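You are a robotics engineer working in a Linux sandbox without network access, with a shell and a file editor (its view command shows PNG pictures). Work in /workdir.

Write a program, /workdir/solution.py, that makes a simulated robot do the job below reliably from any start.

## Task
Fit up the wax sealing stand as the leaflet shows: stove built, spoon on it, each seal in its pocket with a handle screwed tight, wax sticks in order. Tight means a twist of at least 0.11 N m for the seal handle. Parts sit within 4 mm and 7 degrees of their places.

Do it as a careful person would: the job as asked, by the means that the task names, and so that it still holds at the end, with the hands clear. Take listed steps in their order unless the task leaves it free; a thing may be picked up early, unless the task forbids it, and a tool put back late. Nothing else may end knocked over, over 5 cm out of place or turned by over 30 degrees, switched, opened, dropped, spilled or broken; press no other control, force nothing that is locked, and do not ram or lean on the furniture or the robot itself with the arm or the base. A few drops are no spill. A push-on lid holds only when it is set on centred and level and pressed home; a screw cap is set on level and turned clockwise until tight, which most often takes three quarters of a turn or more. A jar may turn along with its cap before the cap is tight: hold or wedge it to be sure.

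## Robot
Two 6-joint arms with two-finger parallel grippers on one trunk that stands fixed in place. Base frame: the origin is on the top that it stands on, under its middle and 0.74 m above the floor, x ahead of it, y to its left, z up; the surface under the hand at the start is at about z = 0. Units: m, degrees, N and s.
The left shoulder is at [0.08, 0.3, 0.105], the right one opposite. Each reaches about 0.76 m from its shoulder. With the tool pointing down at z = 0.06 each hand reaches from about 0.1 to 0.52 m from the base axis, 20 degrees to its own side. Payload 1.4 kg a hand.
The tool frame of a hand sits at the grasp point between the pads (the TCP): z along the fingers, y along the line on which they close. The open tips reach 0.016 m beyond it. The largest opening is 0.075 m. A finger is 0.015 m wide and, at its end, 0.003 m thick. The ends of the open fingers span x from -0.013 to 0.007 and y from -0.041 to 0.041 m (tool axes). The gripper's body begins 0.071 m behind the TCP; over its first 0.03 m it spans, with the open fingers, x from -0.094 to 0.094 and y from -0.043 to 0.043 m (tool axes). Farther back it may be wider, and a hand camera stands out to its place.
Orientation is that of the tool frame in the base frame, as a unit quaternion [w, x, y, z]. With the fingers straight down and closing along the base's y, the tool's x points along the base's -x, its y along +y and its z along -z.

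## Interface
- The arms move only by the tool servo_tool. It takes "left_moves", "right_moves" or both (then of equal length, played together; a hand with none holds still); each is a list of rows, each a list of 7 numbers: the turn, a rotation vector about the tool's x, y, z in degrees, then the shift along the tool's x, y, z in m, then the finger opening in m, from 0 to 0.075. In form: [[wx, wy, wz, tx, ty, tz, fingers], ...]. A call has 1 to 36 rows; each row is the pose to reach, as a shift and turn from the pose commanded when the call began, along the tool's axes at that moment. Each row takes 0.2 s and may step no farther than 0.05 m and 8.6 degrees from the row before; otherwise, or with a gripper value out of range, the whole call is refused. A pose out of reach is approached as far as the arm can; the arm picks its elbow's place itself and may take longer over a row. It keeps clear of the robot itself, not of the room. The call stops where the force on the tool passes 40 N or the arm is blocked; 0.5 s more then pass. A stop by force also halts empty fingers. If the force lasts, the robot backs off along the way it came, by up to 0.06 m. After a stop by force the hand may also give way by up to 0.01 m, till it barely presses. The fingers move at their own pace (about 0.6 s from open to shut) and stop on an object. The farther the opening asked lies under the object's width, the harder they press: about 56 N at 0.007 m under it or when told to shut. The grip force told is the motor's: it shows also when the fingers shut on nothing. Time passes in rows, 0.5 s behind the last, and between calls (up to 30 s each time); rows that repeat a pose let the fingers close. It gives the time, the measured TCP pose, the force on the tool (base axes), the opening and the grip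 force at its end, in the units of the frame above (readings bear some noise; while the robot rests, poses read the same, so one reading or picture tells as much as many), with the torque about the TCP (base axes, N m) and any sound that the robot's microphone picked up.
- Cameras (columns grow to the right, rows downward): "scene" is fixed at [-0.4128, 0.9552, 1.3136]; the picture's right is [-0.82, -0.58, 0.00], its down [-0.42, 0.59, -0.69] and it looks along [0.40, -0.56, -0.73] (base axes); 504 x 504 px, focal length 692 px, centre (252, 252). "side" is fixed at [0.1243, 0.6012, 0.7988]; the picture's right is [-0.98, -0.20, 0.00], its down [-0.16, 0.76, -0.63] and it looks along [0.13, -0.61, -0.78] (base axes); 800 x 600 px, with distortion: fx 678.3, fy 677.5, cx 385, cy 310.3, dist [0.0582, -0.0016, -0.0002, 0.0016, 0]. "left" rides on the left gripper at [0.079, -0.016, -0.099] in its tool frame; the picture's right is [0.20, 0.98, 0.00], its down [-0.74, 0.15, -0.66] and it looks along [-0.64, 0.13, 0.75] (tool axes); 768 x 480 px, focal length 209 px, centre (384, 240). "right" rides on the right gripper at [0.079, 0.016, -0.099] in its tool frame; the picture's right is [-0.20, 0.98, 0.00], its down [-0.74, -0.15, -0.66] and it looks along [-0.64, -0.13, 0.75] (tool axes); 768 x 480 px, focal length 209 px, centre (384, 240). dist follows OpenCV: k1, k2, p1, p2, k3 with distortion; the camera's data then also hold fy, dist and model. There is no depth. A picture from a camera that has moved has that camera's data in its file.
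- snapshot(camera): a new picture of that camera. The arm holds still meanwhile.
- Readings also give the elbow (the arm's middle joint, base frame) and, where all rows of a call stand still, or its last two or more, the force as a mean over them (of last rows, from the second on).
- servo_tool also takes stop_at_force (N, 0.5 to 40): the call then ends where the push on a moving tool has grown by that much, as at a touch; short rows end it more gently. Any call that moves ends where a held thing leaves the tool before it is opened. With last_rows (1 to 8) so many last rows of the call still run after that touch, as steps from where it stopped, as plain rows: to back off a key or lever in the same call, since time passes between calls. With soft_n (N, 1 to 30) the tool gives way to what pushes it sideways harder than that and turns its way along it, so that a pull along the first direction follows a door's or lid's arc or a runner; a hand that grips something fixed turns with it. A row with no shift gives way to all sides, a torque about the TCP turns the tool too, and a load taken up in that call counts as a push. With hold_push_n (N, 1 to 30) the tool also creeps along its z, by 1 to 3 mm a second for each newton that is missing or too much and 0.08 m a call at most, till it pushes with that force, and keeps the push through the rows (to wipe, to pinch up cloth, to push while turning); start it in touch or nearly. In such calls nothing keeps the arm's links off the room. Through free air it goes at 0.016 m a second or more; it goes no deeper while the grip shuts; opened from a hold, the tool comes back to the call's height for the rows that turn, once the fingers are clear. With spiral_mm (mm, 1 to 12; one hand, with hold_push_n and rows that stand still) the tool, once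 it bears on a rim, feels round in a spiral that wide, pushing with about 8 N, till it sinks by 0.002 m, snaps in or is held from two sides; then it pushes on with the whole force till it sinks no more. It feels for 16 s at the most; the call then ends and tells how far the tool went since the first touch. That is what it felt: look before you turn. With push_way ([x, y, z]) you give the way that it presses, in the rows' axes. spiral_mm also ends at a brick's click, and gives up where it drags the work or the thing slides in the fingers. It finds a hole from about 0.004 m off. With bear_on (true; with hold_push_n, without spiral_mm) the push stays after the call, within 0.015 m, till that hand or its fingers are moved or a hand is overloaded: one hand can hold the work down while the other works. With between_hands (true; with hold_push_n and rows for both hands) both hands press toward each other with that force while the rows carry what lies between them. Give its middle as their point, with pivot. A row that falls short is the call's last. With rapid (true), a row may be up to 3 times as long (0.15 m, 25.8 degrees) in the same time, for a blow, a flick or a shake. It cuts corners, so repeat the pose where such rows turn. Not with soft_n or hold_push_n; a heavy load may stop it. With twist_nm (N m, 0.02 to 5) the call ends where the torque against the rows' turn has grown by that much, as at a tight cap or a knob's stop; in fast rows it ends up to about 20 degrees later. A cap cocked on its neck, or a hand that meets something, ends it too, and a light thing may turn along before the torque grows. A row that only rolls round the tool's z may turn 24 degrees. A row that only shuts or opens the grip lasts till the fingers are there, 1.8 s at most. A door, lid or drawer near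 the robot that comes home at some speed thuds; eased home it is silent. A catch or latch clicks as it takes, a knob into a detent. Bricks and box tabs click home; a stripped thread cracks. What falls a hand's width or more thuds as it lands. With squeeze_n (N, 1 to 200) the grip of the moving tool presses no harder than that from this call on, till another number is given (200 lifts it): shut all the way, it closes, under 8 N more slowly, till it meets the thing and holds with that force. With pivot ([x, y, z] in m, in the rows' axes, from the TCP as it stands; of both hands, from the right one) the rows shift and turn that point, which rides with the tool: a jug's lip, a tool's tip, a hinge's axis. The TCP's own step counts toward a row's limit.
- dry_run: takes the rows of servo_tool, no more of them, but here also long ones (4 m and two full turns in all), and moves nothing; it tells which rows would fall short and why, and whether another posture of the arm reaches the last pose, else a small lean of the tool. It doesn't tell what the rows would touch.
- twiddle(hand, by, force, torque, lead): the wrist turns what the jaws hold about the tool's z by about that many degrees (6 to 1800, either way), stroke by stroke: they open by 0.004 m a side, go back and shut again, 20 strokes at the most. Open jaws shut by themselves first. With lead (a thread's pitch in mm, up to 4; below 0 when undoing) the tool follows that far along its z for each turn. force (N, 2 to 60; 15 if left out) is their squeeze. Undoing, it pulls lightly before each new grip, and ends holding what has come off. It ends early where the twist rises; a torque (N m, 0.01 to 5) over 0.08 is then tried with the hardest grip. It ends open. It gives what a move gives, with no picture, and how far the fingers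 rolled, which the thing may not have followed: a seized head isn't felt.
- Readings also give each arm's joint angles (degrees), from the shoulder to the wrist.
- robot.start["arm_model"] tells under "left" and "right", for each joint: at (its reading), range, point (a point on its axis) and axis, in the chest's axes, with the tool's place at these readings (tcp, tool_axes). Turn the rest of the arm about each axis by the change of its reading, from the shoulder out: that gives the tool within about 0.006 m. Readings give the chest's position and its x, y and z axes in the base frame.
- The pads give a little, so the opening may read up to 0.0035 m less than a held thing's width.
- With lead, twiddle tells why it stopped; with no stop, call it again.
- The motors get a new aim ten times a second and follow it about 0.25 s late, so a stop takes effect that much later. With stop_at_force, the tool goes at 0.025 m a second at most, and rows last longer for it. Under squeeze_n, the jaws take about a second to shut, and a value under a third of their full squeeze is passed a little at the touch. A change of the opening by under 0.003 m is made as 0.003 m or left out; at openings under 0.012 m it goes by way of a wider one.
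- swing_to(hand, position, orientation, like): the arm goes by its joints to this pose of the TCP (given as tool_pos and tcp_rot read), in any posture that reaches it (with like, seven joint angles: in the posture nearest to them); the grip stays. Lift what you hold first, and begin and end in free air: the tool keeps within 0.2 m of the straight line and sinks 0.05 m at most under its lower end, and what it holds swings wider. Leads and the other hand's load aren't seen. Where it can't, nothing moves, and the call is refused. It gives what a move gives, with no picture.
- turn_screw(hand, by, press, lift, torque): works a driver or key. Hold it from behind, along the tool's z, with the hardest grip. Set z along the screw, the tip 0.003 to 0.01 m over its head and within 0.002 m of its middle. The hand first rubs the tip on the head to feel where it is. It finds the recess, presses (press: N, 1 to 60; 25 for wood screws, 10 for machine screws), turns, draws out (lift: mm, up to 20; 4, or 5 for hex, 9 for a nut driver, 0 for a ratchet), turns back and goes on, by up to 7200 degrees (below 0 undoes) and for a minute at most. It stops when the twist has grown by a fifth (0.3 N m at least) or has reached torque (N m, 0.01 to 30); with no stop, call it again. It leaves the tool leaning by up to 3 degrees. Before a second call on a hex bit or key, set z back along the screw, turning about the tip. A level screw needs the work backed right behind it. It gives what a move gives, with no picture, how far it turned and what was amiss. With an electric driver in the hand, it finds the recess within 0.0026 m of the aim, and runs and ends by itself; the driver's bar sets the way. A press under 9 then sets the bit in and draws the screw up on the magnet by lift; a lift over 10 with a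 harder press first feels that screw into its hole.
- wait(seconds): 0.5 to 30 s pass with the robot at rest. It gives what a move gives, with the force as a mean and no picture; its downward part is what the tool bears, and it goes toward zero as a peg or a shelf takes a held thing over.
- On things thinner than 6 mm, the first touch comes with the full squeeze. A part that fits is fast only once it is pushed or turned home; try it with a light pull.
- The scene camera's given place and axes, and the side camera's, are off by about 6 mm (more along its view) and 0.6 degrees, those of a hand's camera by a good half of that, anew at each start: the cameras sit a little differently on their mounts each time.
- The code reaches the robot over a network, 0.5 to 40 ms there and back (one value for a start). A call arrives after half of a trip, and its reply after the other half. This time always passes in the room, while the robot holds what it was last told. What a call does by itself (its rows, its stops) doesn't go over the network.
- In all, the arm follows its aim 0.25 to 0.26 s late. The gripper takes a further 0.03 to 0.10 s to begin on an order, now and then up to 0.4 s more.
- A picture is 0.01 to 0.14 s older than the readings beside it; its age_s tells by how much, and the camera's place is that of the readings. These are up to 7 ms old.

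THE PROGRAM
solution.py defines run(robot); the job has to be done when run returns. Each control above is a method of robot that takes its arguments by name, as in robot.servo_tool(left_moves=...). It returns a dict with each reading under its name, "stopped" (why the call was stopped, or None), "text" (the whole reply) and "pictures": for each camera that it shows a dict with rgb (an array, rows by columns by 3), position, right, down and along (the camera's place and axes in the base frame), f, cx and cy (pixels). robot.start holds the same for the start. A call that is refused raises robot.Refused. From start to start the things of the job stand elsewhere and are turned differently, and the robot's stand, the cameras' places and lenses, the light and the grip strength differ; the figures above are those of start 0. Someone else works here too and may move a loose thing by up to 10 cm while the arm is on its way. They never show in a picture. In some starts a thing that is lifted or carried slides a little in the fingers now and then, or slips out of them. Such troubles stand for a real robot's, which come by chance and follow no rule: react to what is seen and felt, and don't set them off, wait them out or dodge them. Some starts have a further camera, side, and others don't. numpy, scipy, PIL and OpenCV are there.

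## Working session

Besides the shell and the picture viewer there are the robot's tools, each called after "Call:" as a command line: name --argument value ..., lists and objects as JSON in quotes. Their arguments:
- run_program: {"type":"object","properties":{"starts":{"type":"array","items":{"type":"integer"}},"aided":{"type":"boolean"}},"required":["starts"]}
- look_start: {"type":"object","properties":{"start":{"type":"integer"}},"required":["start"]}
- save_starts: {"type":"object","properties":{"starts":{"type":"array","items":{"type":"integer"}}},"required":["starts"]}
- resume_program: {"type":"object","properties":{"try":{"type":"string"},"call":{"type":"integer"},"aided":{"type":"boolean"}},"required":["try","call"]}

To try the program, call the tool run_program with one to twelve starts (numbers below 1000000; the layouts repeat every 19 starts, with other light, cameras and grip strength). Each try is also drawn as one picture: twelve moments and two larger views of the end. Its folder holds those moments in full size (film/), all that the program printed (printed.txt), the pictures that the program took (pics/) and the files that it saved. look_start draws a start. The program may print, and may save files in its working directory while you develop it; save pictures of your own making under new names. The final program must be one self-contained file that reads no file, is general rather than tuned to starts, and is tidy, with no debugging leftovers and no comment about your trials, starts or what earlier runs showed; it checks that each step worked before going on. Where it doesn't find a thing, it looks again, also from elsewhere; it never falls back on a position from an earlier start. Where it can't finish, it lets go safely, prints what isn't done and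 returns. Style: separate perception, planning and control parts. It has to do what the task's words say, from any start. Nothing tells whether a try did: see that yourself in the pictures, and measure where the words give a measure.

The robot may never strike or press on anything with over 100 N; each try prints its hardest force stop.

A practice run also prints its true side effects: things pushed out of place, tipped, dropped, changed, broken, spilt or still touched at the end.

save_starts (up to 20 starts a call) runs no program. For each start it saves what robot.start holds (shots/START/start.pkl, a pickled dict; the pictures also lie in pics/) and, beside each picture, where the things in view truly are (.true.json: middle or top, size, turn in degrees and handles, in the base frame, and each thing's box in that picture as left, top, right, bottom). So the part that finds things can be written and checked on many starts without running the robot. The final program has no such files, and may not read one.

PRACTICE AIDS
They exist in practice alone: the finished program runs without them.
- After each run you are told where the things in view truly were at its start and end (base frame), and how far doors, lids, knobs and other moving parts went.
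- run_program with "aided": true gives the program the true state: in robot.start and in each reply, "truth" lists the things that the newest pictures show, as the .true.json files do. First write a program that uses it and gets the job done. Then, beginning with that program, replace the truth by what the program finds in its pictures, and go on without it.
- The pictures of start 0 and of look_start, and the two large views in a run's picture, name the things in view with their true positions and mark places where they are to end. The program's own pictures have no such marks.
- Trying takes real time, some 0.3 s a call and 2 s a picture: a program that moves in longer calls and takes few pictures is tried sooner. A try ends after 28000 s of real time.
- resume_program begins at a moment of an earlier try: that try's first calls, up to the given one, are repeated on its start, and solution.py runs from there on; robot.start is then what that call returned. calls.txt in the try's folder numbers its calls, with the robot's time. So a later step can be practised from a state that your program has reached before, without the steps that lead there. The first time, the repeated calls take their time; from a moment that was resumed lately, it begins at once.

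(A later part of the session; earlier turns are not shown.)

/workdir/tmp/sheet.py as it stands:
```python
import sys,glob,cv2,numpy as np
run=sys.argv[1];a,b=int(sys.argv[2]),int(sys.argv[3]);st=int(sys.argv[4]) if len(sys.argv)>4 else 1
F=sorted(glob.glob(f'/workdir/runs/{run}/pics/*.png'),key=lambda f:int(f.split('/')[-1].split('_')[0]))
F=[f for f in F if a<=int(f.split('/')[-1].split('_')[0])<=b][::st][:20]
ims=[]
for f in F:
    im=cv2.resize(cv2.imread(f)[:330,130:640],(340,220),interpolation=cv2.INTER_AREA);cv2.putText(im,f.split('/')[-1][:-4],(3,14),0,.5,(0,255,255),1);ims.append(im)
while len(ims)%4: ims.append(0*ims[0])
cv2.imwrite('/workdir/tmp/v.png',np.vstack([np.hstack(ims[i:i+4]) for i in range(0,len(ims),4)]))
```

View /workdir/tmp/w.png

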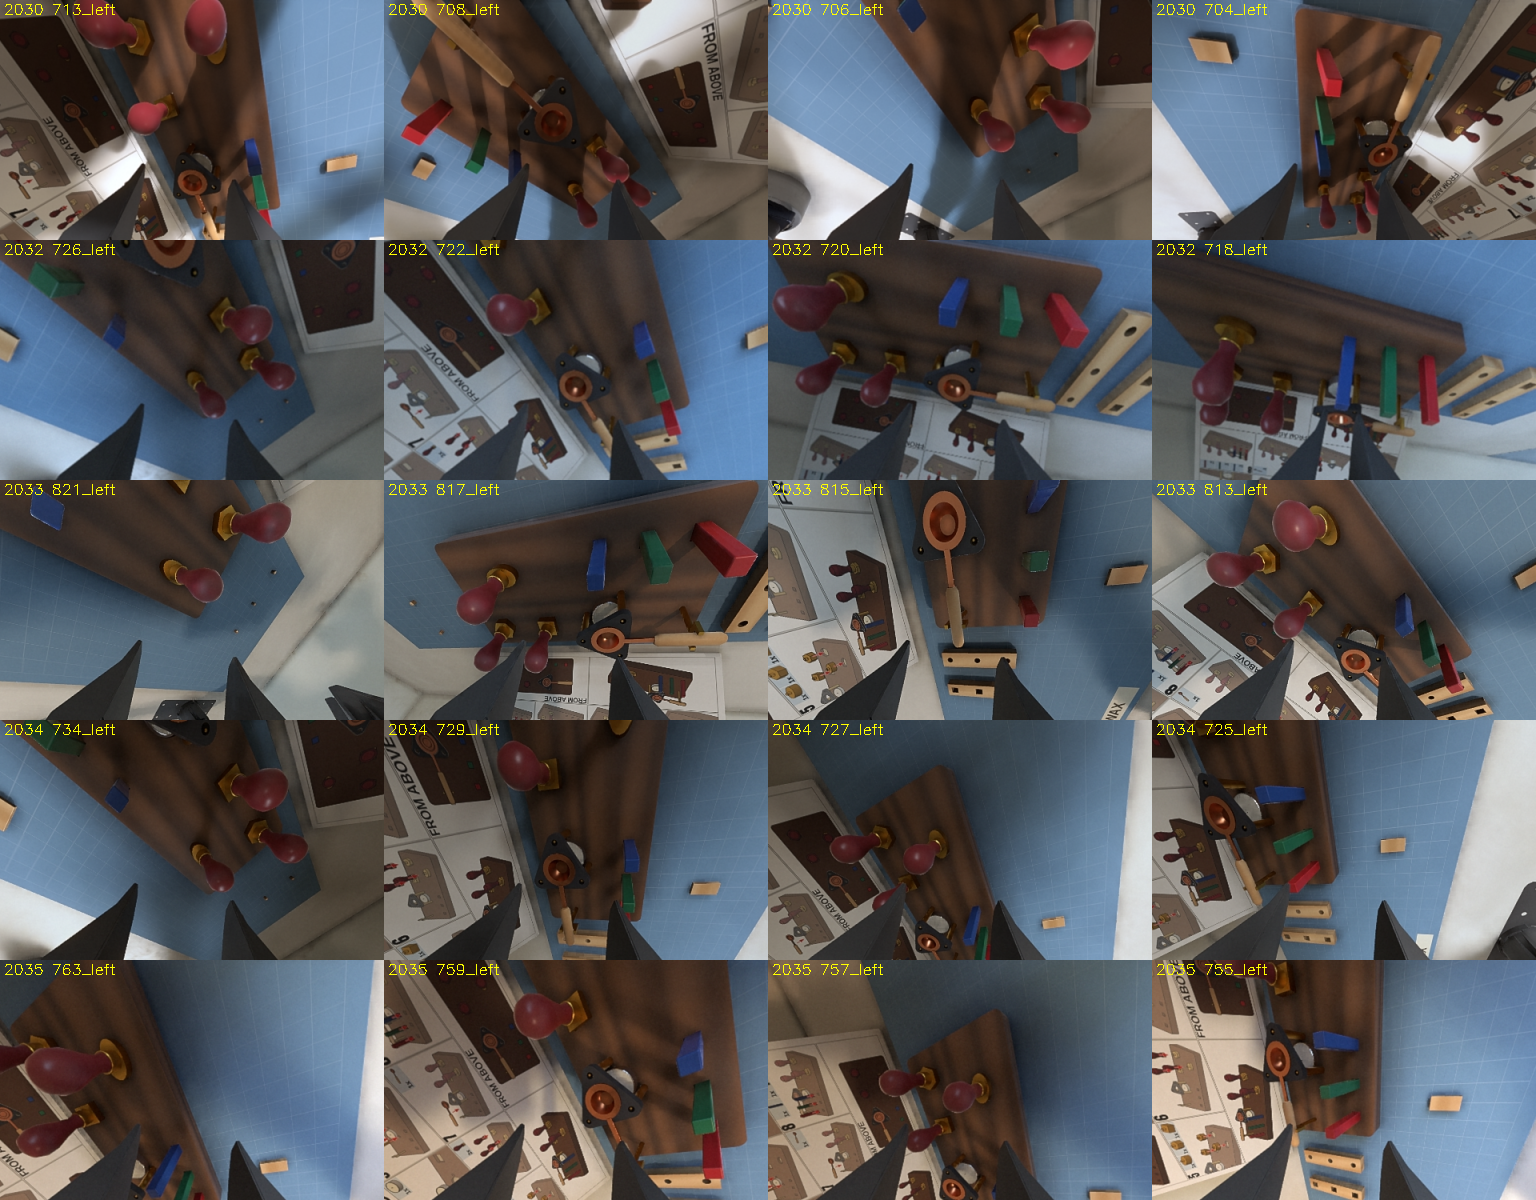

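```bash
cd /workdir && ./py tmp/sheet.py 032_start2032 572 633
```

```text
(no output)
```

View /workdir/tmp/v.png

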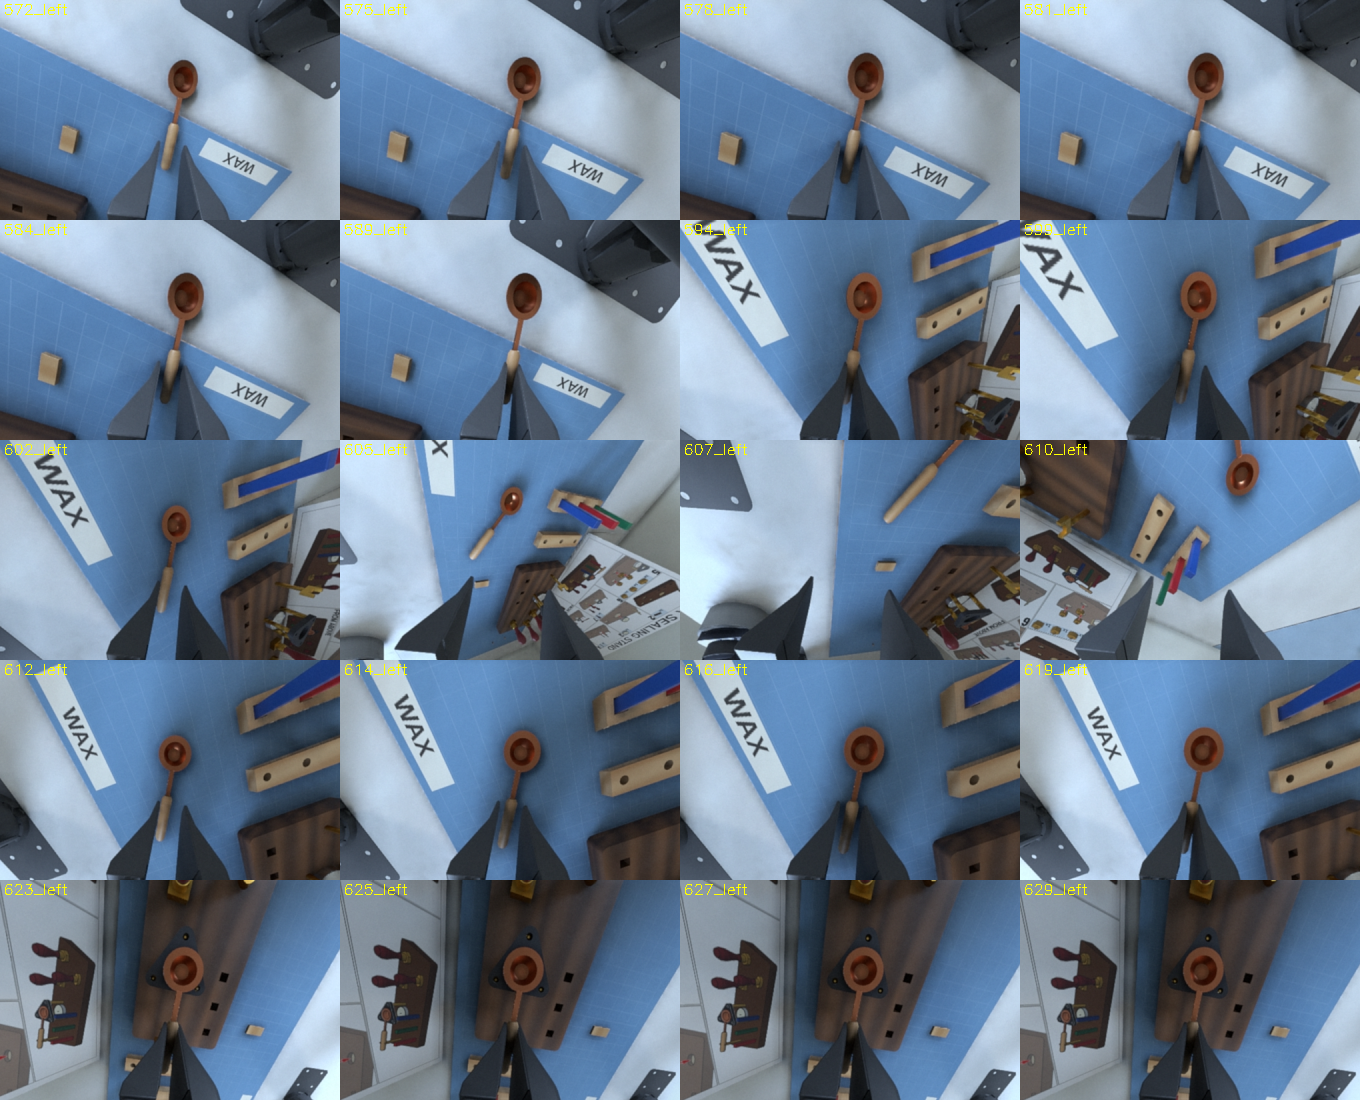

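```bash
cd /workdir && ./py tmp/sheet.py 032_start2032 39 90; cp tmp/v.png tmp/w.png; ./py tmp/sheet.py 032_start2032 91 214 3
```

```text
(no output)
```

View /workdir/tmp/w.png

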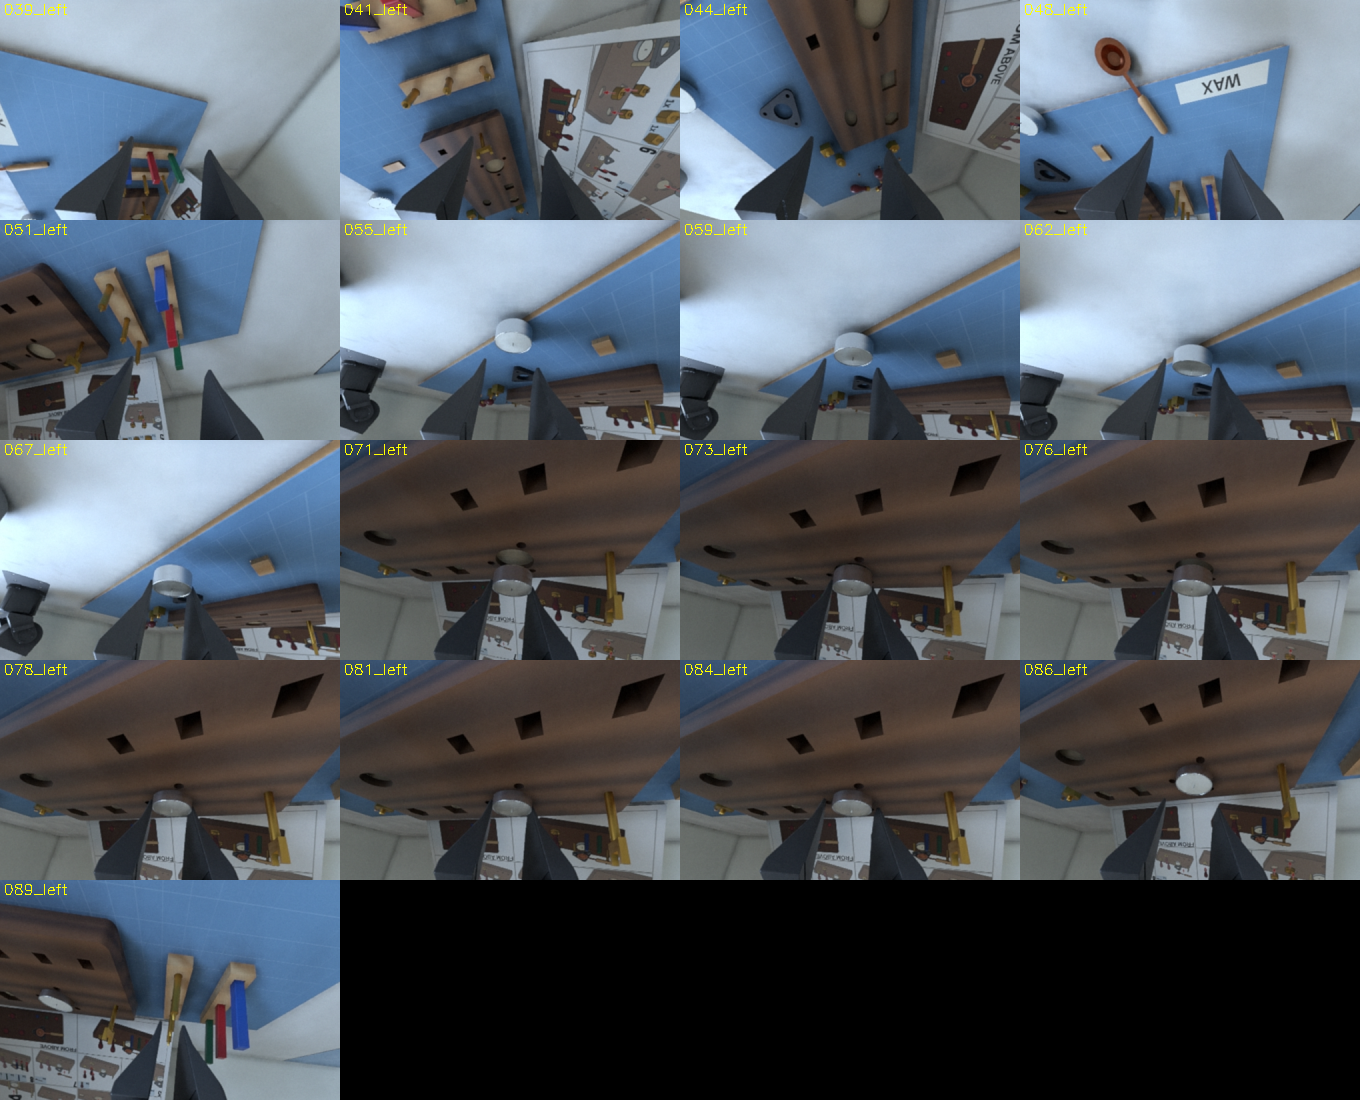

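```bash
cd /workdir && ./py tmp/sheet.py 032_start2032 155 214
```

```text
(no output)
```

View /workdir/tmp/v.png

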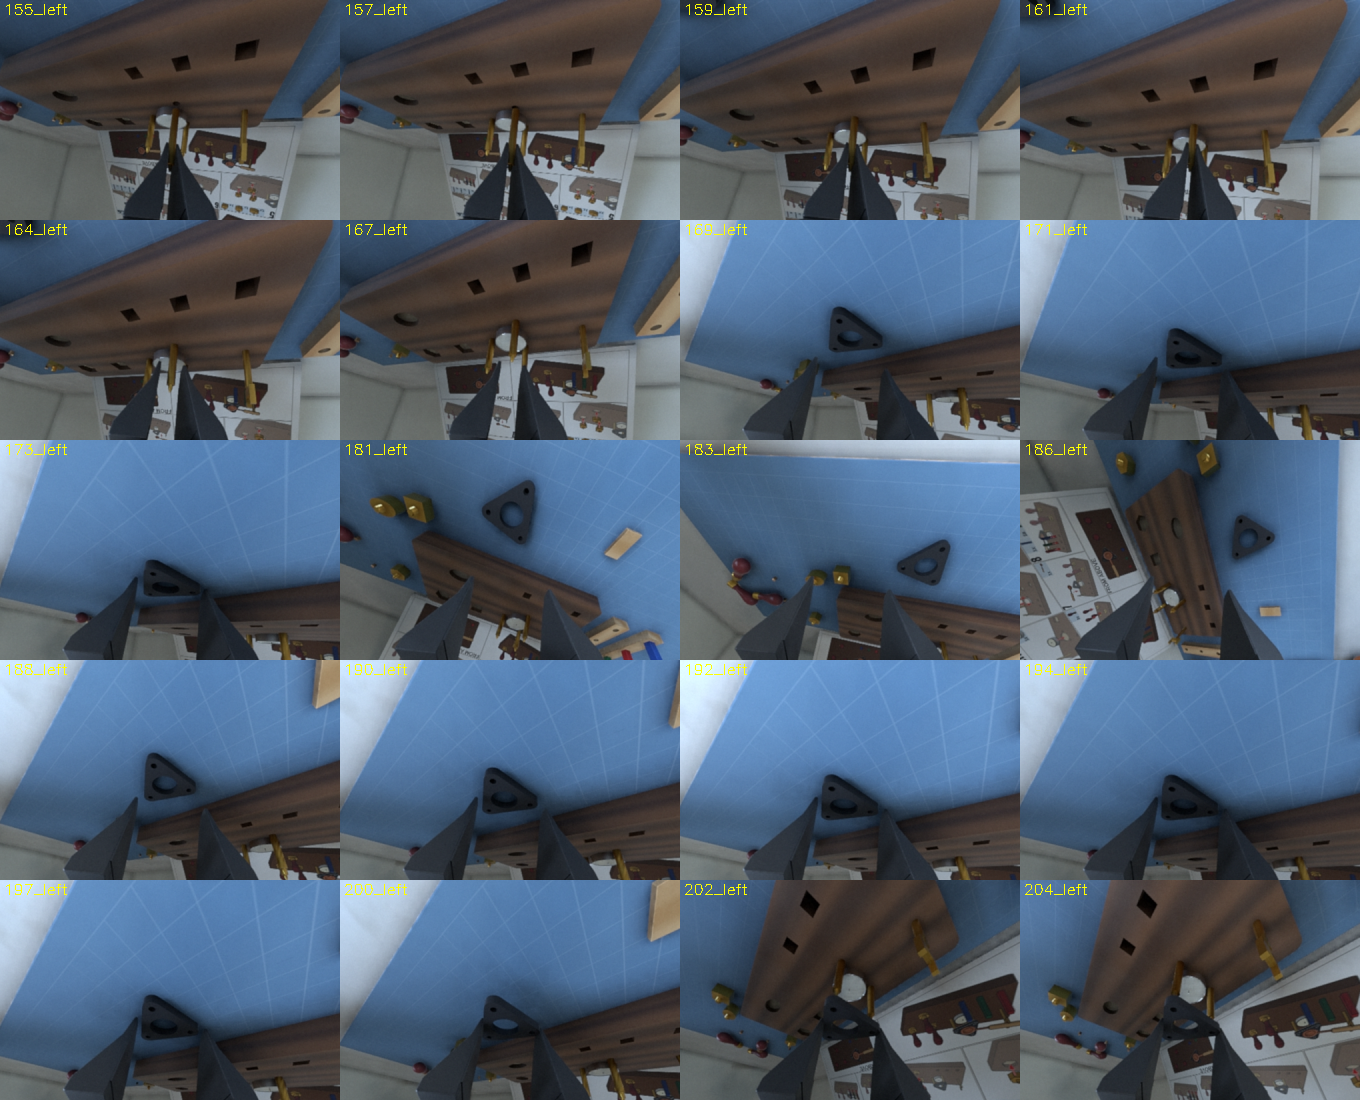

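```bash
cd /workdir && cmp solution.py runs/032_start2035/solution.py && echo "solution.py is the tried version"; grep -n -i -E "trial|earlier run|start [0-9]|imread|imwrite|np\.load|np\.save|json|os\.|sys\.|TODO" solution.py; grep -n "print(" solution.py; grep -n "^import\|^from\|^# ====" solution.py
```

```text
solution.py is the tried version
2456:            print(f'Trouble: {trouble}.')
2484:        print(f'Not done: {", ".join(undone)}.' if undone else 'The stand is fitted up.')
9:import itertools
10:import re
11:from collections import Counter
12:from dataclasses import dataclass
13:from functools import cached_property
14:from operator import attrgetter, itemgetter
16:import cv2
17:import numpy as np
18:from scipy.linalg import block_diag
19:from scipy.spatial.transform import Rotation
21:# ======================================================================================================== geometry
229:# =========================================================================================== the things of the job
613:# ====================================================================================================== perception
1358:# ======================================================================================================== planning
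1834:# ========================================================================================================= control
2375:# ================================================================================================= the job's steps
```

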